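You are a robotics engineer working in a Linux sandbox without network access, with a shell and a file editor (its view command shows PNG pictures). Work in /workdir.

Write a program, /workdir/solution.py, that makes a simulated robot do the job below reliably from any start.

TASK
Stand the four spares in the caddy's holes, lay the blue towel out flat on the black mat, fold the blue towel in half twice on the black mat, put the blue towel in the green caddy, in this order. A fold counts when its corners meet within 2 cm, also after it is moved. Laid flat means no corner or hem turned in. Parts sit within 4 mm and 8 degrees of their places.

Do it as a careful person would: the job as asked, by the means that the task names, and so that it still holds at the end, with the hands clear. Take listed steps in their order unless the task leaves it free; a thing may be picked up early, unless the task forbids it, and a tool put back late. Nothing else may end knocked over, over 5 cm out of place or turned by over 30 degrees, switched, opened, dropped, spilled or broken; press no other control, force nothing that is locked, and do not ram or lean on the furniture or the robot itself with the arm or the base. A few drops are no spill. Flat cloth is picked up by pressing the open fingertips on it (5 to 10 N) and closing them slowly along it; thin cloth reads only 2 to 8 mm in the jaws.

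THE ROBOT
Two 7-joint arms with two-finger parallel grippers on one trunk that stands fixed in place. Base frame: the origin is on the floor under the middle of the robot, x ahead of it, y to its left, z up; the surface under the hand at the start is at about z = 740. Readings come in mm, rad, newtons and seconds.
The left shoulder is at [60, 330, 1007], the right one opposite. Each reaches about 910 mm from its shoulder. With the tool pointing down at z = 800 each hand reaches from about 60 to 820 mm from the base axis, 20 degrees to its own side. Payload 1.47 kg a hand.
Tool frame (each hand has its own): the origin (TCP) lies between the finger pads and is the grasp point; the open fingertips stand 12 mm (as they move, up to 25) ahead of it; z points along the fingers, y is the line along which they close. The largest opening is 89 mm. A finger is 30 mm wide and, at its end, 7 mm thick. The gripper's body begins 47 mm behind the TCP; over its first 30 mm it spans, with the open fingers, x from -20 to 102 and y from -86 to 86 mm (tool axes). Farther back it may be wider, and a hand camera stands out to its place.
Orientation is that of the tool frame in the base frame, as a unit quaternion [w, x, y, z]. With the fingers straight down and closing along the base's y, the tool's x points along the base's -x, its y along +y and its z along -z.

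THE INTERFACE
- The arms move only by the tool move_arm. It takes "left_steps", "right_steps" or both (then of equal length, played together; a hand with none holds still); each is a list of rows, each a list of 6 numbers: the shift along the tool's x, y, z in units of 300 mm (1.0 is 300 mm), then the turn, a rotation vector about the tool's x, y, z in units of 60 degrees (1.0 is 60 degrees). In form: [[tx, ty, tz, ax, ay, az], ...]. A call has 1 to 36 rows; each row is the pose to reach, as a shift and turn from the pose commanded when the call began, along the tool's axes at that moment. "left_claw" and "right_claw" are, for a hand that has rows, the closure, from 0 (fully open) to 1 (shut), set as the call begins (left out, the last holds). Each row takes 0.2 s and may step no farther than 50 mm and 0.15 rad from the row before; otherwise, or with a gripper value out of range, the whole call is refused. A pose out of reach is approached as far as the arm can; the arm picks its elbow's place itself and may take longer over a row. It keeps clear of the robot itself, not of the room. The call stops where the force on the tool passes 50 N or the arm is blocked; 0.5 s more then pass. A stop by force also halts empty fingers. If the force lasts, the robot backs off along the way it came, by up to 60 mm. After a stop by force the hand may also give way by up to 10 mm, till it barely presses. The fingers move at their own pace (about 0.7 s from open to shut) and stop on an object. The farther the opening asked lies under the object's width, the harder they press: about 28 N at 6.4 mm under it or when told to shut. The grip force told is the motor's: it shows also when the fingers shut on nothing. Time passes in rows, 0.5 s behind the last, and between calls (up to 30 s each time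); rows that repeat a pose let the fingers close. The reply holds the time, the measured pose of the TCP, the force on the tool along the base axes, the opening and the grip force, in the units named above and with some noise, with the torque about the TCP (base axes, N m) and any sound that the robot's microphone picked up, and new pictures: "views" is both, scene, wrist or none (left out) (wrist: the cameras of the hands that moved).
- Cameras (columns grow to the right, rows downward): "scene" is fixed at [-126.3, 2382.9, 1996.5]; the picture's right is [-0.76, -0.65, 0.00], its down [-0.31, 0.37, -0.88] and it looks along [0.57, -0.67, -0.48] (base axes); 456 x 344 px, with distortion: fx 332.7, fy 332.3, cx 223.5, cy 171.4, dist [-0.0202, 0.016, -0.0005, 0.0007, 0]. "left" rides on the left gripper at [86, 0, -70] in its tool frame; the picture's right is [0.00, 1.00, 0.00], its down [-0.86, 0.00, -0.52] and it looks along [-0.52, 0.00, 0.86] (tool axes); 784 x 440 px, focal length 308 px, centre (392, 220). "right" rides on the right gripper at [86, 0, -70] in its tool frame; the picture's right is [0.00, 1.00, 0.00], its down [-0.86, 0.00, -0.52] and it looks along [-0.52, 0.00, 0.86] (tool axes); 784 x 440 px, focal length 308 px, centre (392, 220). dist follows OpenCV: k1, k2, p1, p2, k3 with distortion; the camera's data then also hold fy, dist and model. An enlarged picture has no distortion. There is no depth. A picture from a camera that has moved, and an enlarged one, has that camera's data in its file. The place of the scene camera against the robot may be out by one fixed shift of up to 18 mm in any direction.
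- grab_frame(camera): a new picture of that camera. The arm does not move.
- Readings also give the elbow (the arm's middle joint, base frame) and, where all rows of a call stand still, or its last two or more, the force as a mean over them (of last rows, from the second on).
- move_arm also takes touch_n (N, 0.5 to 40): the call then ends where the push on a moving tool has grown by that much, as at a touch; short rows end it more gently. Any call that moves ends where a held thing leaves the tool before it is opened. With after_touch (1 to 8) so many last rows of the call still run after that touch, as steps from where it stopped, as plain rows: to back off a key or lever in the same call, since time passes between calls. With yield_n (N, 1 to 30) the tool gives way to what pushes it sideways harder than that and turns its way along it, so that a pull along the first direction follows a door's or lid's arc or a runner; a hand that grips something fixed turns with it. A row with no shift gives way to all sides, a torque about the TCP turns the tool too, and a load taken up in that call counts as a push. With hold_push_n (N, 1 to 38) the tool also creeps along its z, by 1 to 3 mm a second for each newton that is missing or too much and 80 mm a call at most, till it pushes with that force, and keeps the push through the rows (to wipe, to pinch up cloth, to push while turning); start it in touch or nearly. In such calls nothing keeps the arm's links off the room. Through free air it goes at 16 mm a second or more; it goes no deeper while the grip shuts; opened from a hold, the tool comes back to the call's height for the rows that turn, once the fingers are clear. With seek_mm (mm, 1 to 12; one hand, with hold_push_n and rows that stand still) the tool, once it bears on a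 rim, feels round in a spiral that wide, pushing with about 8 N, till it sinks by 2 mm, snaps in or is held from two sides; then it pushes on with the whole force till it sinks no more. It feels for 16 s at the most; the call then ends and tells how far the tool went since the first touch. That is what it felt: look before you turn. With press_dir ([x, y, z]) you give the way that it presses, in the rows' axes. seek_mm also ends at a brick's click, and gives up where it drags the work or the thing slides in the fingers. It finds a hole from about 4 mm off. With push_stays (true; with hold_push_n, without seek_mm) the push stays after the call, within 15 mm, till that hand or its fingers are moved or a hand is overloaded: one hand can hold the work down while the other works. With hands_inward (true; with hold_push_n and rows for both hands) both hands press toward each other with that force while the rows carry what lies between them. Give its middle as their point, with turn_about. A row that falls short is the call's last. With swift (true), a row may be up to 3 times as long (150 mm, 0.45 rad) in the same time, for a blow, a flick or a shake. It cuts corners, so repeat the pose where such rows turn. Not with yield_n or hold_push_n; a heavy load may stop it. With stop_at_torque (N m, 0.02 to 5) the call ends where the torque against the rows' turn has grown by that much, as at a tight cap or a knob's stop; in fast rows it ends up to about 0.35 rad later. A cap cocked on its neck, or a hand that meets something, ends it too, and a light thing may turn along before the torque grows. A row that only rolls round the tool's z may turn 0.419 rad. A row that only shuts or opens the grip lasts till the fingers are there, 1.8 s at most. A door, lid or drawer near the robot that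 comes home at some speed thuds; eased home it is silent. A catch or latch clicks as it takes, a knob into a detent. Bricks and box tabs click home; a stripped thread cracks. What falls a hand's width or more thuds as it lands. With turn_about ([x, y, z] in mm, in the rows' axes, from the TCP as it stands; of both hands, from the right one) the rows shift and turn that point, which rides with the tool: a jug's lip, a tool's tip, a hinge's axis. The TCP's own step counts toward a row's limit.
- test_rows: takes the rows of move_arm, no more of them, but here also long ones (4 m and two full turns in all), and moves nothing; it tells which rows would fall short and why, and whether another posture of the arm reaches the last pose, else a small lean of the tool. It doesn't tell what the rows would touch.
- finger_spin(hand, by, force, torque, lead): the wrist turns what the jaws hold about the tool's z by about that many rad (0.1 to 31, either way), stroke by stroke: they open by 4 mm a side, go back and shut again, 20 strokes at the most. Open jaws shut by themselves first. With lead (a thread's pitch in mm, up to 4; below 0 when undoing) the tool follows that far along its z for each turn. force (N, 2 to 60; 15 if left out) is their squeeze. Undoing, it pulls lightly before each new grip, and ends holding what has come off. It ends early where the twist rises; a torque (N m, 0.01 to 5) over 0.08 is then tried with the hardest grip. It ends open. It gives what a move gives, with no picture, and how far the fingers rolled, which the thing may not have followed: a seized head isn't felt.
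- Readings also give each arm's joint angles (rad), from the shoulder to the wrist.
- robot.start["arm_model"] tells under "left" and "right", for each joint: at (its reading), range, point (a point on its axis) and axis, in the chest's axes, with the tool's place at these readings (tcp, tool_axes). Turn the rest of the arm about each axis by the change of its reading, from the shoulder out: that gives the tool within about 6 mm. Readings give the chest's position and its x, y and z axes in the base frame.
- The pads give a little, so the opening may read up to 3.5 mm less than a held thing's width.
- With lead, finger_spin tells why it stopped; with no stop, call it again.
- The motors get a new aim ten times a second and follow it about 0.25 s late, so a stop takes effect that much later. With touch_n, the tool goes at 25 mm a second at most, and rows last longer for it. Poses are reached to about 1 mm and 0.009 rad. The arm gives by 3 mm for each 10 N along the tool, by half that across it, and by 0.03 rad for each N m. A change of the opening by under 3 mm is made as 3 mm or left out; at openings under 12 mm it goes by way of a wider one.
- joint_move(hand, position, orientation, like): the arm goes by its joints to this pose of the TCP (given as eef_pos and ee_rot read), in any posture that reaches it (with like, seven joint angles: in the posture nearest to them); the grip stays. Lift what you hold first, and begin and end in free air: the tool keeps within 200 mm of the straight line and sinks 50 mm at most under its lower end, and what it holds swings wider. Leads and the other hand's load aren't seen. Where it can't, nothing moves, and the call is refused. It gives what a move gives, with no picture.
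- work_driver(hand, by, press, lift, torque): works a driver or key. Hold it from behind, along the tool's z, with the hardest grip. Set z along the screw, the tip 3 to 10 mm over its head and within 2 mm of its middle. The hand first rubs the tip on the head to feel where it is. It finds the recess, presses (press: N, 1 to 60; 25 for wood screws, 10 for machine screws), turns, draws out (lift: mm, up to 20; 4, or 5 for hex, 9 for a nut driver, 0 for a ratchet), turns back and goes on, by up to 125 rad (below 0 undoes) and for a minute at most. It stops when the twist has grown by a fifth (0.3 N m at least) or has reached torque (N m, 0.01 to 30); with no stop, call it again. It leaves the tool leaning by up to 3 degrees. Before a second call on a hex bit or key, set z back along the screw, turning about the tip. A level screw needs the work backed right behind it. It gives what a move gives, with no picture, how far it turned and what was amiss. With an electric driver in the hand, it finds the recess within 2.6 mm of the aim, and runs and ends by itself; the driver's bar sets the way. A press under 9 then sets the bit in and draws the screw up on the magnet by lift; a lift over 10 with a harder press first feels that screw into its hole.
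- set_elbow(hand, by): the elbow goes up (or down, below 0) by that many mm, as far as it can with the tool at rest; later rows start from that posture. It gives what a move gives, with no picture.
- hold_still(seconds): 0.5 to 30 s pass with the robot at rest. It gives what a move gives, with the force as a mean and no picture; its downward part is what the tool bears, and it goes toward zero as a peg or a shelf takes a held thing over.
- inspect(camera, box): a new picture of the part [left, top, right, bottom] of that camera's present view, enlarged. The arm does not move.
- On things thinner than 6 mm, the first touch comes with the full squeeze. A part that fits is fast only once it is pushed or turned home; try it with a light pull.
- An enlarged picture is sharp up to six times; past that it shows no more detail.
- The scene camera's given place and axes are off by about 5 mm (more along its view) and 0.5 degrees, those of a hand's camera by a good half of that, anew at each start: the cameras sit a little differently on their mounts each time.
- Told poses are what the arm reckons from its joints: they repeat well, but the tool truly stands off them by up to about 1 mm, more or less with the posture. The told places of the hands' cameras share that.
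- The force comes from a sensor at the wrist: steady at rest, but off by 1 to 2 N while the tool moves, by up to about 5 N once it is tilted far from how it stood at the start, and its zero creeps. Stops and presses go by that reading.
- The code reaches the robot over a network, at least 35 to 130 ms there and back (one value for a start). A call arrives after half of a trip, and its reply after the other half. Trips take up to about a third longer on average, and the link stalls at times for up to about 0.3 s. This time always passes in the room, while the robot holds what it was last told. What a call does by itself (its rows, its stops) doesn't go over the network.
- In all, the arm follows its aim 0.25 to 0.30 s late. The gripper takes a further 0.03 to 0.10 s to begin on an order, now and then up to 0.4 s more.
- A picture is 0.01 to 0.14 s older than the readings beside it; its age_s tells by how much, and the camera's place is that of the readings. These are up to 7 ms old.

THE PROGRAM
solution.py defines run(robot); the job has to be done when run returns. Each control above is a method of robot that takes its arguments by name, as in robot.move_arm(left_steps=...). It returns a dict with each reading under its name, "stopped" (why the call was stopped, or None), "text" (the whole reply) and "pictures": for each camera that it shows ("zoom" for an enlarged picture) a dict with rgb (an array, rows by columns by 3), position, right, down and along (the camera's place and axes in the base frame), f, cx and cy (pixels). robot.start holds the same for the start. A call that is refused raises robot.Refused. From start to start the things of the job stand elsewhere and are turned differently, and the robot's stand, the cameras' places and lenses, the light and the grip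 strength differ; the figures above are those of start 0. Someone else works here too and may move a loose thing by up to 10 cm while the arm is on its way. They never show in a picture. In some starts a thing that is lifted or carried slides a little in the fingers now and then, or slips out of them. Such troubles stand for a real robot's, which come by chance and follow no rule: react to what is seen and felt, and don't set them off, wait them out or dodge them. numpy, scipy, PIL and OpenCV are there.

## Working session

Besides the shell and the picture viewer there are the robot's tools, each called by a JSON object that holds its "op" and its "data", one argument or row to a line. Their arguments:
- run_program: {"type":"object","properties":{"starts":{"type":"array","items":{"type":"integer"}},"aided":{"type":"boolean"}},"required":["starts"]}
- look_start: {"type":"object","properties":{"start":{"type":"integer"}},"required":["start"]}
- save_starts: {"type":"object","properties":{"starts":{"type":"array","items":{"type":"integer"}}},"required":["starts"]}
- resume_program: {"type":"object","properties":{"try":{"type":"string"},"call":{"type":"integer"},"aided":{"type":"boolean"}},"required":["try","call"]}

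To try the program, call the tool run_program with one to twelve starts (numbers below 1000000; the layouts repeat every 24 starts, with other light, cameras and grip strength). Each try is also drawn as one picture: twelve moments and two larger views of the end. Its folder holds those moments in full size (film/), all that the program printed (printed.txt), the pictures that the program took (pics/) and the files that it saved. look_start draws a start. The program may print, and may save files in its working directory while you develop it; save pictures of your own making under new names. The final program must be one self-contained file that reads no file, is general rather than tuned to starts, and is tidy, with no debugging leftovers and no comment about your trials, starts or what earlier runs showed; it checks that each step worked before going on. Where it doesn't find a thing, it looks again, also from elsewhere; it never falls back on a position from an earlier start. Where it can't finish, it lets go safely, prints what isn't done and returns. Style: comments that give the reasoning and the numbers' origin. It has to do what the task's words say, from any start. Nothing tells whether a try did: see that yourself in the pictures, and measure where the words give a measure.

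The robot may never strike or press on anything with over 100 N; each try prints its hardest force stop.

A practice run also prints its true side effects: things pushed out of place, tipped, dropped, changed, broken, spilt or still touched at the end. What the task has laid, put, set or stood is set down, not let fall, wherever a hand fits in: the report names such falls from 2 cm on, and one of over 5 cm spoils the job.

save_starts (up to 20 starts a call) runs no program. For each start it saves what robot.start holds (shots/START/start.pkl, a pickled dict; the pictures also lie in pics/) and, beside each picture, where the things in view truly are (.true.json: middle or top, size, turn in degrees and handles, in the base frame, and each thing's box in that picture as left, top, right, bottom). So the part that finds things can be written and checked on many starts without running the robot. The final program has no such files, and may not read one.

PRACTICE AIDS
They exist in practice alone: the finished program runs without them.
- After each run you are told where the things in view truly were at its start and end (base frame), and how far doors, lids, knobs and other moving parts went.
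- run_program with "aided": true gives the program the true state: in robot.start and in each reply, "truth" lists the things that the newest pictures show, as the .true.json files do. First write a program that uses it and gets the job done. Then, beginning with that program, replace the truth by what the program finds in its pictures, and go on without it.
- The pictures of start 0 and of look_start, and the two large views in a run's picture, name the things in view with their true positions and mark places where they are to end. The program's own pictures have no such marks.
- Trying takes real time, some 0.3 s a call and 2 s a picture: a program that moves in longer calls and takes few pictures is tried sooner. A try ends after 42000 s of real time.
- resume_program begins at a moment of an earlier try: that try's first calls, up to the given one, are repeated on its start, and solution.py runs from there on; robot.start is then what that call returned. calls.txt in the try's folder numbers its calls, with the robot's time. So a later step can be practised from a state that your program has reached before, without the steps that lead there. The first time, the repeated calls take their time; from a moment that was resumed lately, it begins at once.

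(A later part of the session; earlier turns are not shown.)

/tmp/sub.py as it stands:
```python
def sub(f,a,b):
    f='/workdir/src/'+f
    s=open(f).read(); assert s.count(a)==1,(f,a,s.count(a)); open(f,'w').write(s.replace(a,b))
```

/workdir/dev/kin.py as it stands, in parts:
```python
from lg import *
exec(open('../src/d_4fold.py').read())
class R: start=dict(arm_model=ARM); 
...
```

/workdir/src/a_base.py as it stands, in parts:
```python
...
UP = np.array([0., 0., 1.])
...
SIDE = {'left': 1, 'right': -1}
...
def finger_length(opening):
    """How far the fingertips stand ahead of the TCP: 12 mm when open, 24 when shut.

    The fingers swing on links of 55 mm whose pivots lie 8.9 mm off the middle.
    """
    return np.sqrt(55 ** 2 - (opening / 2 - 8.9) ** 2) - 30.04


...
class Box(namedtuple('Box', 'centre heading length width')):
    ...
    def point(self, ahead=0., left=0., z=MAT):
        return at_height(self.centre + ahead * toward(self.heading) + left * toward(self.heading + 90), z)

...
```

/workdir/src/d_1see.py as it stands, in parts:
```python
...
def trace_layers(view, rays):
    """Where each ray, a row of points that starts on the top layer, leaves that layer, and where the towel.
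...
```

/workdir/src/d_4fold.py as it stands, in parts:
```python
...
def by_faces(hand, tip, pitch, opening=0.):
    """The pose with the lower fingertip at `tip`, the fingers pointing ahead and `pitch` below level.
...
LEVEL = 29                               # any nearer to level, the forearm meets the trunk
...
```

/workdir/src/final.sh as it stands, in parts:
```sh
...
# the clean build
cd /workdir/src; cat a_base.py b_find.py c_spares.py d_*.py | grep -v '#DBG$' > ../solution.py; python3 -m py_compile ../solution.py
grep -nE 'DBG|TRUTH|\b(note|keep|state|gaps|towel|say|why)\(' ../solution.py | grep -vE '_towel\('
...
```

```bash
cd /workdir; awk 'length>128{print NR": "$0}' solution.py; grep -nE "^\s*$" solution.py | awk -F: 'p && $1==p+1 {c++; if(c>=2) print "3 blanks at "$1} $1!=p+1{c=0} {p=$1}'; grep -niE "trial|start [0-9]|earlier|in tests|runs? show" solution.py
```

```text
338:             pad = [(x, side * (opening / 2 + y), z) for x in (-16, 16) for y in (-0.5, 8) for z in (-30, finger_length(opening))]
600:     grid = np.array([[area.point(ahead, left, MAT + spare.width / 2) for left in np.arange(-50, area.width + 51, 2) - area.width / 2]
1107:         points = [box.point(ahead * (box.length - 56), left * (box.width - 56), self.middle[2]) for ahead in parts for left in parts]
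1234:         found += [(length, start + (run + 1) * way) for length, start, run in zip(plain, starts, unbroken.sum(1)) if length >= 4]
1249:     edge, rim, edges = trace_layers(view, frame.point(-62, -85, frame.centre[2]) + fan[:, None] * np.arange(10, 135, 0.5)[:, None])
1777:     rays = np.array([[frame.point(ahead, left, CLOTH) for left in np.arange(-65, 20, 0.5)] for ahead in np.arange(-32, 10, 0.7)])
1911:     return [outstretched(hand, (x, y, MAT + height), lean, -90 * SIDE[hand]) for x, height, lean in ((500, 230, 15), (460, 130, 55))]
1920:         return {hand: [by_faces(hand, (edge - back if back else grips[hand][0], grips[hand][1], grips[hand][2] + up), LEVEL, opening)
```

```bash
cd /workdir/src && cat > /tmp/e.py <<'E'
exec(open('/workdir/dev/sub.py').read())
sub('a_base.py','''pad = [(x, side * (opening / 2 + y), z) for x in (-16, 16) for y in (-0.5, 8) for z in (-30, finger_length(opening))]''',
'''pad = [(x, side * (opening / 2 + y), z)
                   for x in (-16, 16) for y in (-0.5, 8) for z in (-30, finger_length(opening))]''')
sub('b_find.py','''MAT + spare.width / 2) for left in np.arange(-50''','''MAT + spare.width / 2)
                      for left in np.arange(-50''')
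sub('d_1see.py','''self.middle[2]) for ahead in parts''','''self.middle[2])
                  for ahead in parts''')
sub('d_1see.py','''(run + 1) * way) for length''','''(run + 1) * way)
                  for length''')
sub('d_1see.py','''    edge, rim, edges = trace_layers(view, frame.point(-62, -85, frame.centre[2]) + fan[:, None] * np.arange(10, 135, 0.5)[:, None])
''','''    rays = frame.point(-62, -85, frame.centre[2]) + fan[:, None] * np.arange(10, 135, 0.5)[:, None]
    edge, rim, edges = trace_layers(view, rays)
''')
sub('d_4fold.py','''np.arange(-65, 20, 0.5)] for ahead''','''np.arange(-65, 20, 0.5)]
                     for ahead''')
sub('d_4fold.py','''-90 * SIDE[hand]) for x, height, lean''','''-90 * SIDE[hand])
            for x, height, lean''')
sub('d_4fold.py','''[by_faces(hand, (edge - back if back else grips[hand][0], grips[hand][1], grips[hand][2] + up), LEVEL, opening)''',
'''[by_faces(hand, [edge - back if back else grips[hand][0], *grips[hand][1:]] + up * UP, LEVEL, opening)''')
E
python3 /tmp/e.py; ./final.sh; cd ..; cp -r src src_bak7; cp solution.py /tmp/sol_v141.py; python3 -c "
import solution as s, numpy as np
g=np.array([1.,2,3]); print([5 if 1 else g[0], *g[1:]] + 40*s.UP)"
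```

```text
unused [] ['__init__', '__init__', '__init__', '__init__']
2103 lines; long: []
[ 5.  2. 43.]
```

{"op": "run_program", "data": {
  "starts": [1012,1013,1014,1015,1016,1017,1018,1019,1020,1021,1022,1023]
}}

```text
start 1012: the program ran to its end; ended at 7205 s after 7976 calls; force stops 0; side effects: shop towel on the floor; picture: runs/141_start1012/film.png
truly, at the start (base frame, mm): grease pot middle [662.0, -25.0, 770.0], turned -92.0 degrees; oil phial middle [657.0, -200.0, 785.0], turned -98.0 degrees; plug carton middle [725.0, -171.0, 780.0], turned -102.0 degrees; tube spanner middle [599.0, -175.0, 778.0], turned -108.0 degrees; blue towel middle [727.0, 218.0, 759.0], its own corners [[699.0, 221.0, 741.0], [672.0, 152.0, 765.0], [665.0, 182.0, 772.0], [830.0, 277.0, 741.0]], 23% lying open; black mat top [690.0, -85.0, 743.0], turned -90.0 degrees; green caddy top [648.0, -405.0, 744.0], turned -90.0 degrees
truly, at the end (base frame, mm): grease pot middle [795.0, -341.0, 771.0], turned -102.0 degrees; oil phial middle [795.0, -392.0, 786.0], turned -109.0 degrees; plug carton middle [795.0, -434.0, 781.0], turned -90.0 degrees; tube spanner middle [795.0, -474.0, 779.0], turned -135.0 degrees; blue towel middle [507.0, -79.0, 10.0], its own corners [[614.0, -202.0, 24.0], [524.0, -200.0, 9.0], [410.0, -141.0, 1.0], [429.0, 81.0, 25.0]], 38% lying open; black mat top [690.0, -85.0, 743.0], turned -90.0 degrees; green caddy top [648.0, -405.0, 744.0], turned -90.0 degrees; green caddy middle [675.0, -405.0, 757.0], turned -90.0 degrees
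 not to be seen.
Trying again: the towel is not to be seen.
Trying again: the towel is not to be seen.
Trying again: the towel is not to be seen.
Trying again: the towel is not to be seen.
Trying again: the towel is not to be seen.
Trying again: the towel is not to be seen.
Trying again: the towel is not to be seen.
Trying again: the towel is not to be seen.
Trying again: the towel is not to be seen.
Trying again: the towel is not to be seen.
Trying again: the towel is not to be seen.
Trying again: the towel is not to be seen.
Trying again: the towel is not to be seen.
Trying again: the towel is not to be seen.
Trying again: the towel is not to be seen.
Trying again: the towel is not to be seen.
Trying again: the towel is not to be seen.
Trying again: the towel is not to be seen.
Trying again: the towel is not to be seen.
Trying again: the towel is not to be seen.
Trying again: the towel is not to be seen.
Trying again: the towel is not to be seen.
Trying again: the towel is not to be seen.
Trying again: the towel is not to be seen.
Trying again: the towel is not to be seen.
Trying again: the towel is not to be seen.
Trying again: the towel is not to be seen.
Trying again: the towel is not to be seen.
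Trying again: the towel is not to be seen.
Trying again: the towel is not to be seen.
Trying again: the towel is not to be seen.
Trying again: the towel is not to be seen.
Trying again: the towel is not to be seen.
Trying again: the towel is not to be seen.
Trying again: the towel is not to be seen.
Trying again: the towel is not to be seen.
Trying again: the towel is not to be seen.
Trying again: the towel is not to be seen.
Trying again: the towel is not to be seen.
Trying again: the towel is not to be seen.
Trying again: the towel is not to be seen.
Trying again: the towel is not to be seen.
Trying again: the towel is not to be seen.
Trying again: the towel is not to be seen.
Trying again: the towel is not to be seen.
Trying again: the towel is not to be seen.
Trying again: the towel is not to be seen.
Trying again: the towel is not to be seen.
Trying again: the towel is not to be seen.
Trying again: the towel is not to be seen.
Trying again: the towel is not to be seen.
Trying again: the towel is not to be seen.
Trying again: the towel is not to be seen.
Trying again: the towel is not to be seen.
Trying again: the towel would not lie flat.
Giving up: the time is up. Not done: laying the towel flat, folding the towel twice, putting the towel in the caddy.

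start 1013: the program ran to its end; ended at 7213 s after 3991 calls; force stops 0; side effects: none; picture: runs/141_start1013/film.png
truly, at the start (base frame, mm): grease pot middle [641.0, -32.0, 770.0], turned -106.0 degrees; oil phial middle [735.0, -223.0, 785.0], turned -78.0 degrees; plug carton middle [659.0, -211.0, 780.0], turned -124.0 degrees; tube spanner middle [610.0, -180.0, 778.0], turned -96.0 degrees; blue towel middle [727.0, 218.0, 759.0], its own corners [[699.0, 221.0, 741.0], [672.0, 152.0, 765.0], [665.0, 182.0, 772.0], [830.0, 277.0, 741.0]], 23% lying open; black mat top [690.0, -85.0, 743.0], turned -90.0 degrees; green caddy top [648.0, -405.0, 744.0], turned -90.0 degrees; green caddy middle [675.0, -405.0, 757.0], turned -90.0 degrees
truly, at the end (base frame, mm): grease pot middle [795.0, -340.0, 771.0], turned -117.0 degrees; oil phial middle [795.0, -390.0, 786.0], turned -79.0 degrees; plug carton middle [794.0, -434.0, 781.0], turned -90.0 degrees; tube spanner middle [795.0, -474.0, 779.0], turned -117.0 degrees; blue towel middle [657.0, -49.0, 750.0], its own corners [[504.0, 96.0, 745.0], [749.0, 80.0, 745.0], [708.0, -253.0, 745.0], [682.0, -37.0, 774.0]], 49% lying open; black mat top [690.0, -85.0, 743.0], turned -90.0 degrees; green caddy top [648.0, -405.0, 744.0], turned -90.0 degrees; green caddy middle [675.0, -405.0, 757.0], turned -90.0 degrees
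Trying again: the folded towel could not be gripped.
Trying again: the corners lie 18 mm apart.
Trying again: the right hand has no cloth in it.
Trying again: the folded towel could not be gripped.
Trying again: the corners lie 25 mm apart.
Trying again: the right hand has no cloth in it.
Trying again: the side at the edge could not be gripped.
Trying again: the halves would not match.
Trying again: a move was stopped (stopped in row 1 (right hand): the held thing left the tool; the commanded pose is now the measured one).
Trying again: a move was stopped (stopped in row 1 (right hand): the held thing left the tool; the commanded pose is now the measured one).
Trying again: the folded towel could not be gripped.
Trying again: a layer was left behind.
Trying again: a move was stopped (stopped in row 1 (left hand): the held thing left the tool; the commanded pose is now the measured one).
Trying again: the folded towel could not be gripped.
Trying again: too little of the towel is over the edge.
Trying again: a move was stopped (stopped in row 1 (left hand): the held thing left the tool; the commanded pose is now the measured one).
Trying again: the folded towel could not be gripped.
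Trying again: the far hem is not spread out.
Trying again: a move was stopped (stopped in row 1 (right hand): the held thing left the tool; the commanded pose is now the measured one).
Trying again: a move was stopped (stopped in row 1 (left hand): the held thing left the tool; the commanded pose is now the measured one).
Trying again: a move was stopped (stopped in row 1 (left hand): the held thing left the tool; the commanded pose is now the measured one).
Trying again: the towel would not lie flat.
Giving up: the time is up. Not done: laying the towel flat, folding the towel twice, putting the towel in the caddy.

start 1014: the program ran to its end; ended at 1325 s after 750 calls; force stops 0; side effects: none; picture: runs/141_start1014/film.png
truly, at the start (base frame, mm): grease pot middle [555.0, -72.0, 770.0], turned -118.0 degrees; oil phial middle [700.0, -113.0, 785.0], turned -92.0 degrees; plug carton middle [671.0, -229.0, 780.0], turned -71.0 degrees; tube spanner middle [614.0, -135.0, 778.0], turned -111.0 degrees; blue towel middle [727.0, 218.0, 759.0], its own corners [[699.0, 221.0, 741.0], [672.0, 152.0, 765.0], [665.0, 182.0, 772.0], [830.0, 277.0, 741.0]], 23% lying open; black mat top [690.0, -85.0, 743.0], turned -90.0 degrees; green caddy top [648.0, -405.0, 744.0], turned -90.0 degrees; green caddy middle [675.0, -405.0, 757.0], turned -90.0 degrees
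truly, at the end (base frame, mm): grease pot middle [795.0, -340.0, 771.0], turned -126.0 degrees; oil phial middle [795.0, -392.0, 786.0], turned -101.0 degrees; plug carton middle [794.0, -434.0, 781.0], turned -90.0 degrees; tube spanner middle [795.0, -475.0, 779.0], turned -140.0 degrees; blue towel middle [650.0, -411.0, 749.0], its own corners [[572.0, -341.0, 751.0], [567.0, -354.0, 746.0], [565.0, -356.0, 745.0], [571.0, -350.0, 766.0]], 25% lying open; black mat top [690.0, -85.0, 743.0], turned -90.0 degrees; green caddy top [648.0, -405.0, 744.0], turned -90.0 degrees; green caddy middle [675.0, -405.0, 757.0], turned -90.0 degrees
Trying again: the folded towel could not be gripped.
The towel lies in the caddy with its corners within 16 mm.
The job is done.

start 1015: the program ran to its end; ended at 4961 s after 2607 calls; force stops 0; side effects: none; picture: runs/141_start1015/film.png
truly, at the start (base frame, mm): grease pot middle [581.0, -98.0, 770.0], turned -98.0 degrees; oil phial middle [753.0, -174.0, 785.0], turned -130.0 degrees; plug carton middle [671.0, -171.0, 780.0], turned -115.0 degrees; tube spanner middle [697.0, -227.0, 778.0], turned -89.0 degrees; blue towel middle [727.0, 218.0, 759.0], its own corners [[699.0, 221.0, 741.0], [672.0, 152.0, 765.0], [665.0, 182.0, 772.0], [830.0, 277.0, 741.0]], 23% lying open; black mat top [690.0, -85.0, 743.0], turned -90.0 degrees; green caddy top [648.0, -405.0, 744.0], turned -90.0 degrees; green caddy middle [675.0, -405.0, 757.0], turned -90.0 degrees
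truly, at the end (base frame, mm): grease pot middle [795.0, -341.0, 771.0], turned -109.0 degrees; oil phial middle [796.0, -391.0, 786.0], turned -142.0 degrees; plug carton middle [796.0, -433.0, 781.0], turned -90.0 degrees; tube spanner middle [795.0, -475.0, 779.0], turned -129.0 degrees; blue towel middle [651.0, -413.0, 751.0], its own corners [[573.0, -348.0, 756.0], [573.0, -355.0, 755.0], [567.0, -354.0, 752.0], [575.0, -344.0, 756.0]], 25% lying open; black mat top [690.0, -85.0, 743.0], turned -90.0 degrees; green caddy top [648.0, -405.0, 744.0], turned -90.0 degrees; green caddy middle [675.0, -405.0, 757.0], turned -90.0 degrees
Trying again: the folded towel could not be gripped.
Trying again: the left hand has no cloth in it.
Trying again: a move was stopped (stopped in row 1 (right hand): the held thing left the tool; the commanded pose is now the measured one).
Trying again: the right hand has no cloth in it.
Trying again: the left hand has no cloth in it.
Trying again: the right hand has no cloth in it.
Trying again: the right hand has no cloth in it.
Trying again: the corners lie 31 mm apart.
Trying again: a move was stopped (stopped in row 1 (right hand): the held thing left the tool; the commanded pose is now the measured one).
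Trying again: the right hand has no cloth in it.
The towel lies in the caddy with its corners within 14 mm.
The job is done.

start 1016: the program ran to its end; ended at 1672 s after 914 calls; force stops 0; side effects: none; picture: runs/141_start1016/film.png
truly, at the start (base frame, mm): grease pot middle [600.0, -59.0, 770.0], turned -120.0 degrees; oil phial middle [727.0, -76.0, 785.0], turned -116.0 degrees; plug carton middle [649.0, -213.0, 780.0], turned -61.0 degrees; tube spanner middle [727.0, -166.0, 778.0], turned -106.0 degrees; blue towel middle [727.0, 218.0, 759.0], its own corners [[699.0, 221.0, 741.0], [672.0, 152.0, 765.0], [665.0, 182.0, 772.0], [830.0, 277.0, 741.0]], 23% lying open; black mat top [690.0, -85.0, 743.0], turned -90.0 degrees; green caddy top [648.0, -405.0, 744.0], turned -90.0 degrees
truly, at the end (base frame, mm): grease pot middle [794.0, -342.0, 771.0], turned -131.0 degrees; oil phial middle [795.0, -391.0, 786.0], turned -126.0 degrees; plug carton middle [796.0, -435.0, 781.0], turned 0.0 degrees; tube spanner middle [795.0, -475.0, 779.0], turned -133.0 degrees; blue towel middle [649.0, -414.0, 749.0], its own corners [[567.0, -349.0, 754.0], [570.0, -349.0, 745.0], [572.0, -348.0, 749.0], [571.0, -347.0, 753.0]], 26% lying open; black mat top [690.0, -85.0, 743.0], turned -90.0 degrees; green caddy top [648.0, -405.0, 744.0], turned -90.0 degrees; green caddy middle [675.0, -405.0, 757.0], turned -90.0 degrees
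Trying again: a move was stopped (stopped in row 3 (right hand): the held thing left the tool; the commanded pose is now the measured one).
Trying again: a move was stopped (stopped in row 3 (right hand): the held thing left the tool; the commanded pose is now the measured one).
Trying again: the corners lie 23 mm apart.
The towel lies in the caddy with its corners within 6 mm.
The job is done.

start 1017: the program ran to its end; ended at 798 s after 457 calls; force stops 0; side effects: none; picture: runs/141_start1017/film.png
truly, at the start (base frame, mm): grease pot middle [625.0, -60.0, 770.0], turned -82.0 degrees; oil phial middle [658.0, -211.0, 785.0], turned -69.0 degrees; plug carton middle [749.0, -152.0, 780.0], turned -126.0 degrees; tube spanner middle [579.0, -140.0, 778.0], turned -103.0 degrees; blue towel middle [727.0, 218.0, 759.0], its own corners [[699.0, 221.0, 741.0], [672.0, 152.0, 765.0], [665.0, 182.0, 772.0], [830.0, 277.0, 741.0]], 23% lying open; black mat top [690.0, -85.0, 743.0], turned -90.0 degrees; green caddy top [648.0, -405.0, 744.0], turned -90.0 degrees; green caddy middle [675.0, -405.0, 757.0], turned -90.0 degrees
truly, at the end (base frame, mm): grease pot middle [795.0, -342.0, 771.0], turned -92.0 degrees; oil phial middle [795.0, -391.0, 786.0], turned -79.0 degrees; plug carton middle [794.0, -434.0, 781.0], turned -90.0 degrees; tube spanner middle [795.0, -475.0, 779.0], turned -130.0 degrees; blue towel middle [653.0, -412.0, 749.0], its own corners [[575.0, -346.0, 748.0], [576.0, -347.0, 750.0], [571.0, -348.0, 756.0], [574.0, -346.0, 746.0]], 25% lying open; black mat top [690.0, -85.0, 743.0], turned -90.0 degrees; green caddy top [648.0, -405.0, 744.0], turned -90.0 degrees; green caddy middle [675.0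, -405.0, 757.0], turned -90.0 degrees
The towel lies in the caddy with its corners within 13 mm.
The job is done.

start 1018: the program ran to its end; ended at 2503 s after 1430 calls; force stops 0; side effects: none; picture: runs/141_start1018/film.png
truly, at the start (base frame, mm): grease pot middle [580.0, -43.0, 770.0], turned -114.0 degrees; oil phial middle [715.0, -149.0, 785.0], turned -63.0 degrees; plug carton middle [651.0, -173.0, 780.0], turned -59.0 degrees; tube spanner middle [736.0, -233.0, 778.0], turned -70.0 degrees; blue towel middle [727.0, 218.0, 759.0], its own corners [[699.0, 221.0, 741.0], [672.0, 152.0, 765.0], [665.0, 182.0, 772.0], [830.0, 277.0, 741.0]], 23% lying open; black mat top [690.0, -85.0, 743.0], turned -90.0 degrees; green caddy top [648.0, -405.0, 744.0], turned -90.0 degrees; green caddy middle [675.0, -405.0, 757.0], turned -90.0 degrees
truly, at the end (base frame, mm): grease pot middle [795.0, -341.0, 771.0], turned -124.0 degrees; oil phial middle [795.0, -391.0, 786.0], turned -74.0 degrees; plug carton middle [795.0, -434.0, 781.0], turned -90.0 degrees; tube spanner middle [796.0, -474.0, 779.0], turned -93.0 degrees; blue towel middle [647.0, -409.0, 749.0], its own corners [[570.0, -346.0, 745.0], [566.0, -346.0, 754.0], [562.0, -345.0, 753.0], [571.0, -342.0, 746.0]], 25% lying open; black mat top [690.0, -85.0, 743.0], turned -90.0 degrees; green caddy top [648.0, -405.0, 744.0], turned -90.0 degrees; green caddy middle [675.0, -405.0, 757.0], turned -90.0 degrees
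Trying again: the layers lie too far askew.
Trying again: the corners lie 28 mm apart.
Trying again: the layers lie too far askew.
Trying again: the corners lie 25 mm apart.
Trying again: too little of the towel is over the edge.
The towel lies in the caddy with its corners within 10 mm.
The job is done.

start 1019: the program ran to its end; ended at 623 s after 388 calls; force stops 0; side effects: none; picture: runs/141_start1019/film.png
truly, at the start (base frame, mm): grease pot middle [678.0, -50.0, 770.0], turned -74.0 degrees; oil phial middle [619.0, -136.0, 785.0], turned -127.0 degrees; plug carton middle [670.0, -190.0, 780.0], turned -69.0 degrees; tube spanner middle [716.0, -227.0, 778.0], turned -114.0 degrees; blue towel middle [727.0, 218.0, 759.0], its own corners [[699.0, 221.0, 741.0], [672.0, 152.0, 765.0], [665.0, 182.0, 772.0], [830.0, 277.0, 741.0]], 23% lying open; black mat top [690.0, -85.0, 743.0], turned -90.0 degrees; green caddy top [648.0, -405.0, 744.0], turned -90.0 degrees
truly, at the end (base frame, mm): grease pot middle [795.0, -340.0, 771.0], turned -84.0 degrees; oil phial middle [795.0, -390.0, 786.0], turned -136.0 degrees; plug carton middle [795.0, -434.0, 781.0], turned -90.0 degrees; tube spanner middle [795.0, -474.0, 779.0], turned -124.0 degrees; blue towel middle [645.0, -411.0, 749.0], its own corners [[563.0, -353.0, 745.0], [558.0, -364.0, 749.0], [559.0, -354.0, 758.0], [563.0, -353.0, 747.0]], 24% lying open; black mat top [690.0, -85.0, 743.0], turned -90.0 degrees; green caddy top [648.0, -405.0, 744.0], turned -90.0 degrees; green caddy middle [675.0, -405.0, 757.0], turned -90.0 degrees
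Trying again: a move was stopped (stopped in row 3 (right hand): the held thing left the tool; the commanded pose is now the measured one).
Trying again: a move was stopped (stopped in row 3 (right hand): the held thing left the tool; the commanded pose is now the measured one).
Trying again: a move was stopped (stopped in row 3 (right hand): the held thing left the tool; the commanded pose is now the measured one).
The towel lies in the caddy with its corners within 13 mm.
The job is done.

start 1020: the program ran to its end; ended at 1170 s after 634 calls; force stops 0; side effects: none; picture: runs/141_start1020/film.png
truly, at the start (base frame, mm): grease pot middle [648.0, -10.0, 770.0], turned -77.0 degrees; oil phial middle [664.0, -164.0, 785.0], turned -119.0 degrees; plug carton middle [730.0, -109.0, 780.0], turned -80.0 degrees; tube spanner middle [748.0, -243.0, 778.0], turned -121.0 degrees; blue towel middle [727.0, 218.0, 759.0], its own corners [[699.0, 221.0, 741.0], [672.0, 152.0, 765.0], [665.0, 182.0, 772.0], [830.0, 277.0, 741.0]], 23% lying open; black mat top [690.0, -85.0, 743.0], turned -90.0 degrees; green caddy top [648.0, -405.0, 744.0], turned -90.0 degrees; green caddy middle [675.0, -405.0, 757.0], turned -90.0 degrees
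truly, at the end (base frame, mm): grease pot middle [796.0, -342.0, 771.0], turned -81.0 degrees; oil phial middle [794.0, -392.0, 786.0], turned -129.0 degrees; plug carton middle [795.0, -434.0, 781.0], turned -90.0 degrees; tube spanner middle [794.0, -475.0, 779.0], turned 144.0 degrees; blue towel middle [650.0, -414.0, 750.0], its own corners [[569.0, -347.0, 752.0], [568.0, -351.0, 745.0], [570.0, -356.0, 751.0], [574.0, -351.0, 752.0]], 24% lying open; black mat top [690.0, -85.0, 743.0], turned -90.0 degrees; green caddy top [648.0, -405.0, 744.0], turned -90.0 degrees; green caddy middle [675.0, -405.0, 757.0], turned -90.0 degrees
Trying again: a move was stopped (stopped in row 3 (right hand): the held thing left the tool; the commanded pose is now the measured one).
Trying again: the right hand did not reach [ 570. -156.  779.].
Trying again: a move was stopped (stopped in row 3 (right hand): the held thing left the tool; the commanded pose is now the measured one).
Trying again: the left hand has no cloth in it.
Trying again: a move was stopped (stopped in row 6 (left hand): the held thing left the tool; the commanded pose is now the measured one).
The towel lies in the caddy with its corners within 7 mm.
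The job is done.

start 1021: the program ran to its end; ended at 3051 s after 1699 calls; force stops 0; side effects: none; picture: runs/141_start1021/film.png
truly, at the start (base frame, mm): grease pot middle [549.0, -110.0, 770.0], turned -76.0 degrees; oil phial middle [658.0, -90.0, 785.0], turned -52.0 degrees; plug carton middle [740.0, -156.0, 780.0], turned -106.0 degrees; tube spanner middle [743.0, -228.0, 778.0], turned -115.0 degrees; blue towel middle [727.0, 218.0, 759.0], its own corners [[699.0, 221.0, 741.0], [672.0, 152.0, 765.0], [665.0, 182.0, 772.0], [830.0, 277.0, 741.0]], 23% lying open; black mat top [690.0, -85.0, 743.0], turned -90.0 degrees; green caddy top [648.0, -405.0, 744.0], turned -90.0 degrees
truly, at the end (base frame, mm): grease pot middle [796.0, -341.0, 771.0], turned -83.0 degrees; oil phial middle [795.0, -390.0, 786.0], turned -56.0 degrees; plug carton middle [796.0, -434.0, 781.0], turned -90.0 degrees; tube spanner middle [795.0, -475.0, 779.0], turned -134.0 degrees; blue towel middle [651.0, -411.0, 750.0], its own corners [[562.0, -355.0, 755.0], [574.0, -354.0, 753.0], [567.0, -354.0, 747.0], [569.0, -353.0, 761.0]], 25% lying open; black mat top [690.0, -85.0, 743.0], turned -90.0 degrees; green caddy top [648.0, -405.0, 744.0], turned -90.0 degrees; green caddy middle [675.0, -405.0, 757.0], turned -90.0 degrees
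Trying again: a move was stopped (stopped in row 3 (right hand): the held thing left the tool; the commanded pose is now the measured one).
Trying again: the folded towel could not be gripped.
Trying again: the left hand has no cloth in it.
Trying again: the corners lie 24 mm apart.
Trying again: a layer was left behind.
Trying again: the corners lie 20 mm apart.
The towel lies in the caddy with its corners within 17 mm.
The job is done.

start 1022: the program ran to its end; ended at 1567 s after 848 calls; force stops 0; side effects: none; picture: runs/141_start1022/film.png
truly, at the start (base frame, mm): grease pot middle [602.0, -81.0, 770.0], turned -89.0 degrees; oil phial middle [722.0, -229.0, 785.0], turned -69.0 degrees; plug carton middle [634.0, -165.0, 780.0], turned -53.0 degrees; tube spanner middle [594.0, -220.0, 778.0], turned -66.0 degrees; blue towel middle [727.0, 218.0, 759.0], its own corners [[699.0, 221.0, 741.0], [672.0, 152.0, 765.0], [665.0, 182.0, 772.0], [830.0, 277.0, 741.0]], 23% lying open; black mat top [690.0, -85.0, 743.0], turned -90.0 degrees; green caddy top [648.0, -405.0, 744.0], turned -90.0 degrees
truly, at the end (base frame, mm): grease pot middle [796.0, -341.0, 771.0], turned -100.0 degrees; oil phial middle [796.0, -391.0, 786.0], turned -70.0 degrees; plug carton middle [796.0, -434.0, 781.0], turned -90.0 degrees; tube spanner middle [795.0, -475.0, 779.0], turned -96.0 degrees; blue towel middle [652.0, -410.0, 750.0], its own corners [[569.0, -348.0, 758.0], [569.0, -350.0, 752.0], [573.0, -348.0, 754.0], [576.0, -347.0, 758.0]], 25% lying open; black mat top [690.0, -85.0, 743.0], turned -90.0 degrees; green caddy top [648.0, -405.0, 744.0], turned -90.0 degrees; green caddy middle [675.0, -405.0, 757.0],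 turned -90.0 degrees
Trying again: the left hand has no cloth in it.
Trying again: the corners lie 74 mm apart.
Trying again: a move was stopped (stopped in row 1 (right hand): the held thing left the tool; the commanded pose is now the measured one).
The towel lies in the caddy with its corners within 14 mm.
The job is done.

start 1023: the program ran to its end; ended at 624 s after 368 calls; force stops 0; side effects: none; picture: runs/141_start1023/film.png
truly, at the start (base frame, mm): grease pot middle [712.0, -32.0, 770.0], turned -89.0 degrees; oil phial middle [611.0, -135.0, 785.0], turned -79.0 degrees; plug carton middle [726.0, -142.0, 780.0], turned -99.0 degrees; tube spanner middle [703.0, -223.0, 778.0], turned -125.0 degrees; blue towel middle [727.0, 218.0, 759.0], its own corners [[699.0, 221.0, 741.0], [672.0, 152.0, 765.0], [665.0, 182.0, 772.0], [830.0, 277.0, 741.0]], 23% lying open; black mat top [690.0, -85.0, 743.0], turned -90.0 degrees; green caddy top [648.0, -405.0, 744.0], turned -90.0 degrees
truly, at the end (base frame, mm): grease pot middle [795.0, -340.0, 771.0], turned -100.0 degrees; oil phial middle [796.0, -390.0, 786.0], turned -89.0 degrees; plug carton middle [794.0, -434.0, 781.0], turned -90.0 degrees; tube spanner middle [795.0, -475.0, 779.0], turned -151.0 degrees; blue towel middle [649.0, -412.0, 748.0], its own corners [[572.0, -349.0, 748.0], [569.0, -350.0, 752.0], [562.0, -349.0, 754.0], [569.0, -348.0, 745.0]], 26% lying open; black mat top [690.0, -85.0, 743.0], turned -90.0 degrees; green caddy top [648.0, -405.0, 744.0], turned -90.0 degrees; green caddy middle [675.0, -405.0, 757.0], turned -90.0 degrees
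Trying again: a move was stopped (stopped in row 1 (right hand): the held thing left the tool; the commanded pose is now the measured one).
The towel lies in the caddy with its corners within 11 mm.
The job is done.
```

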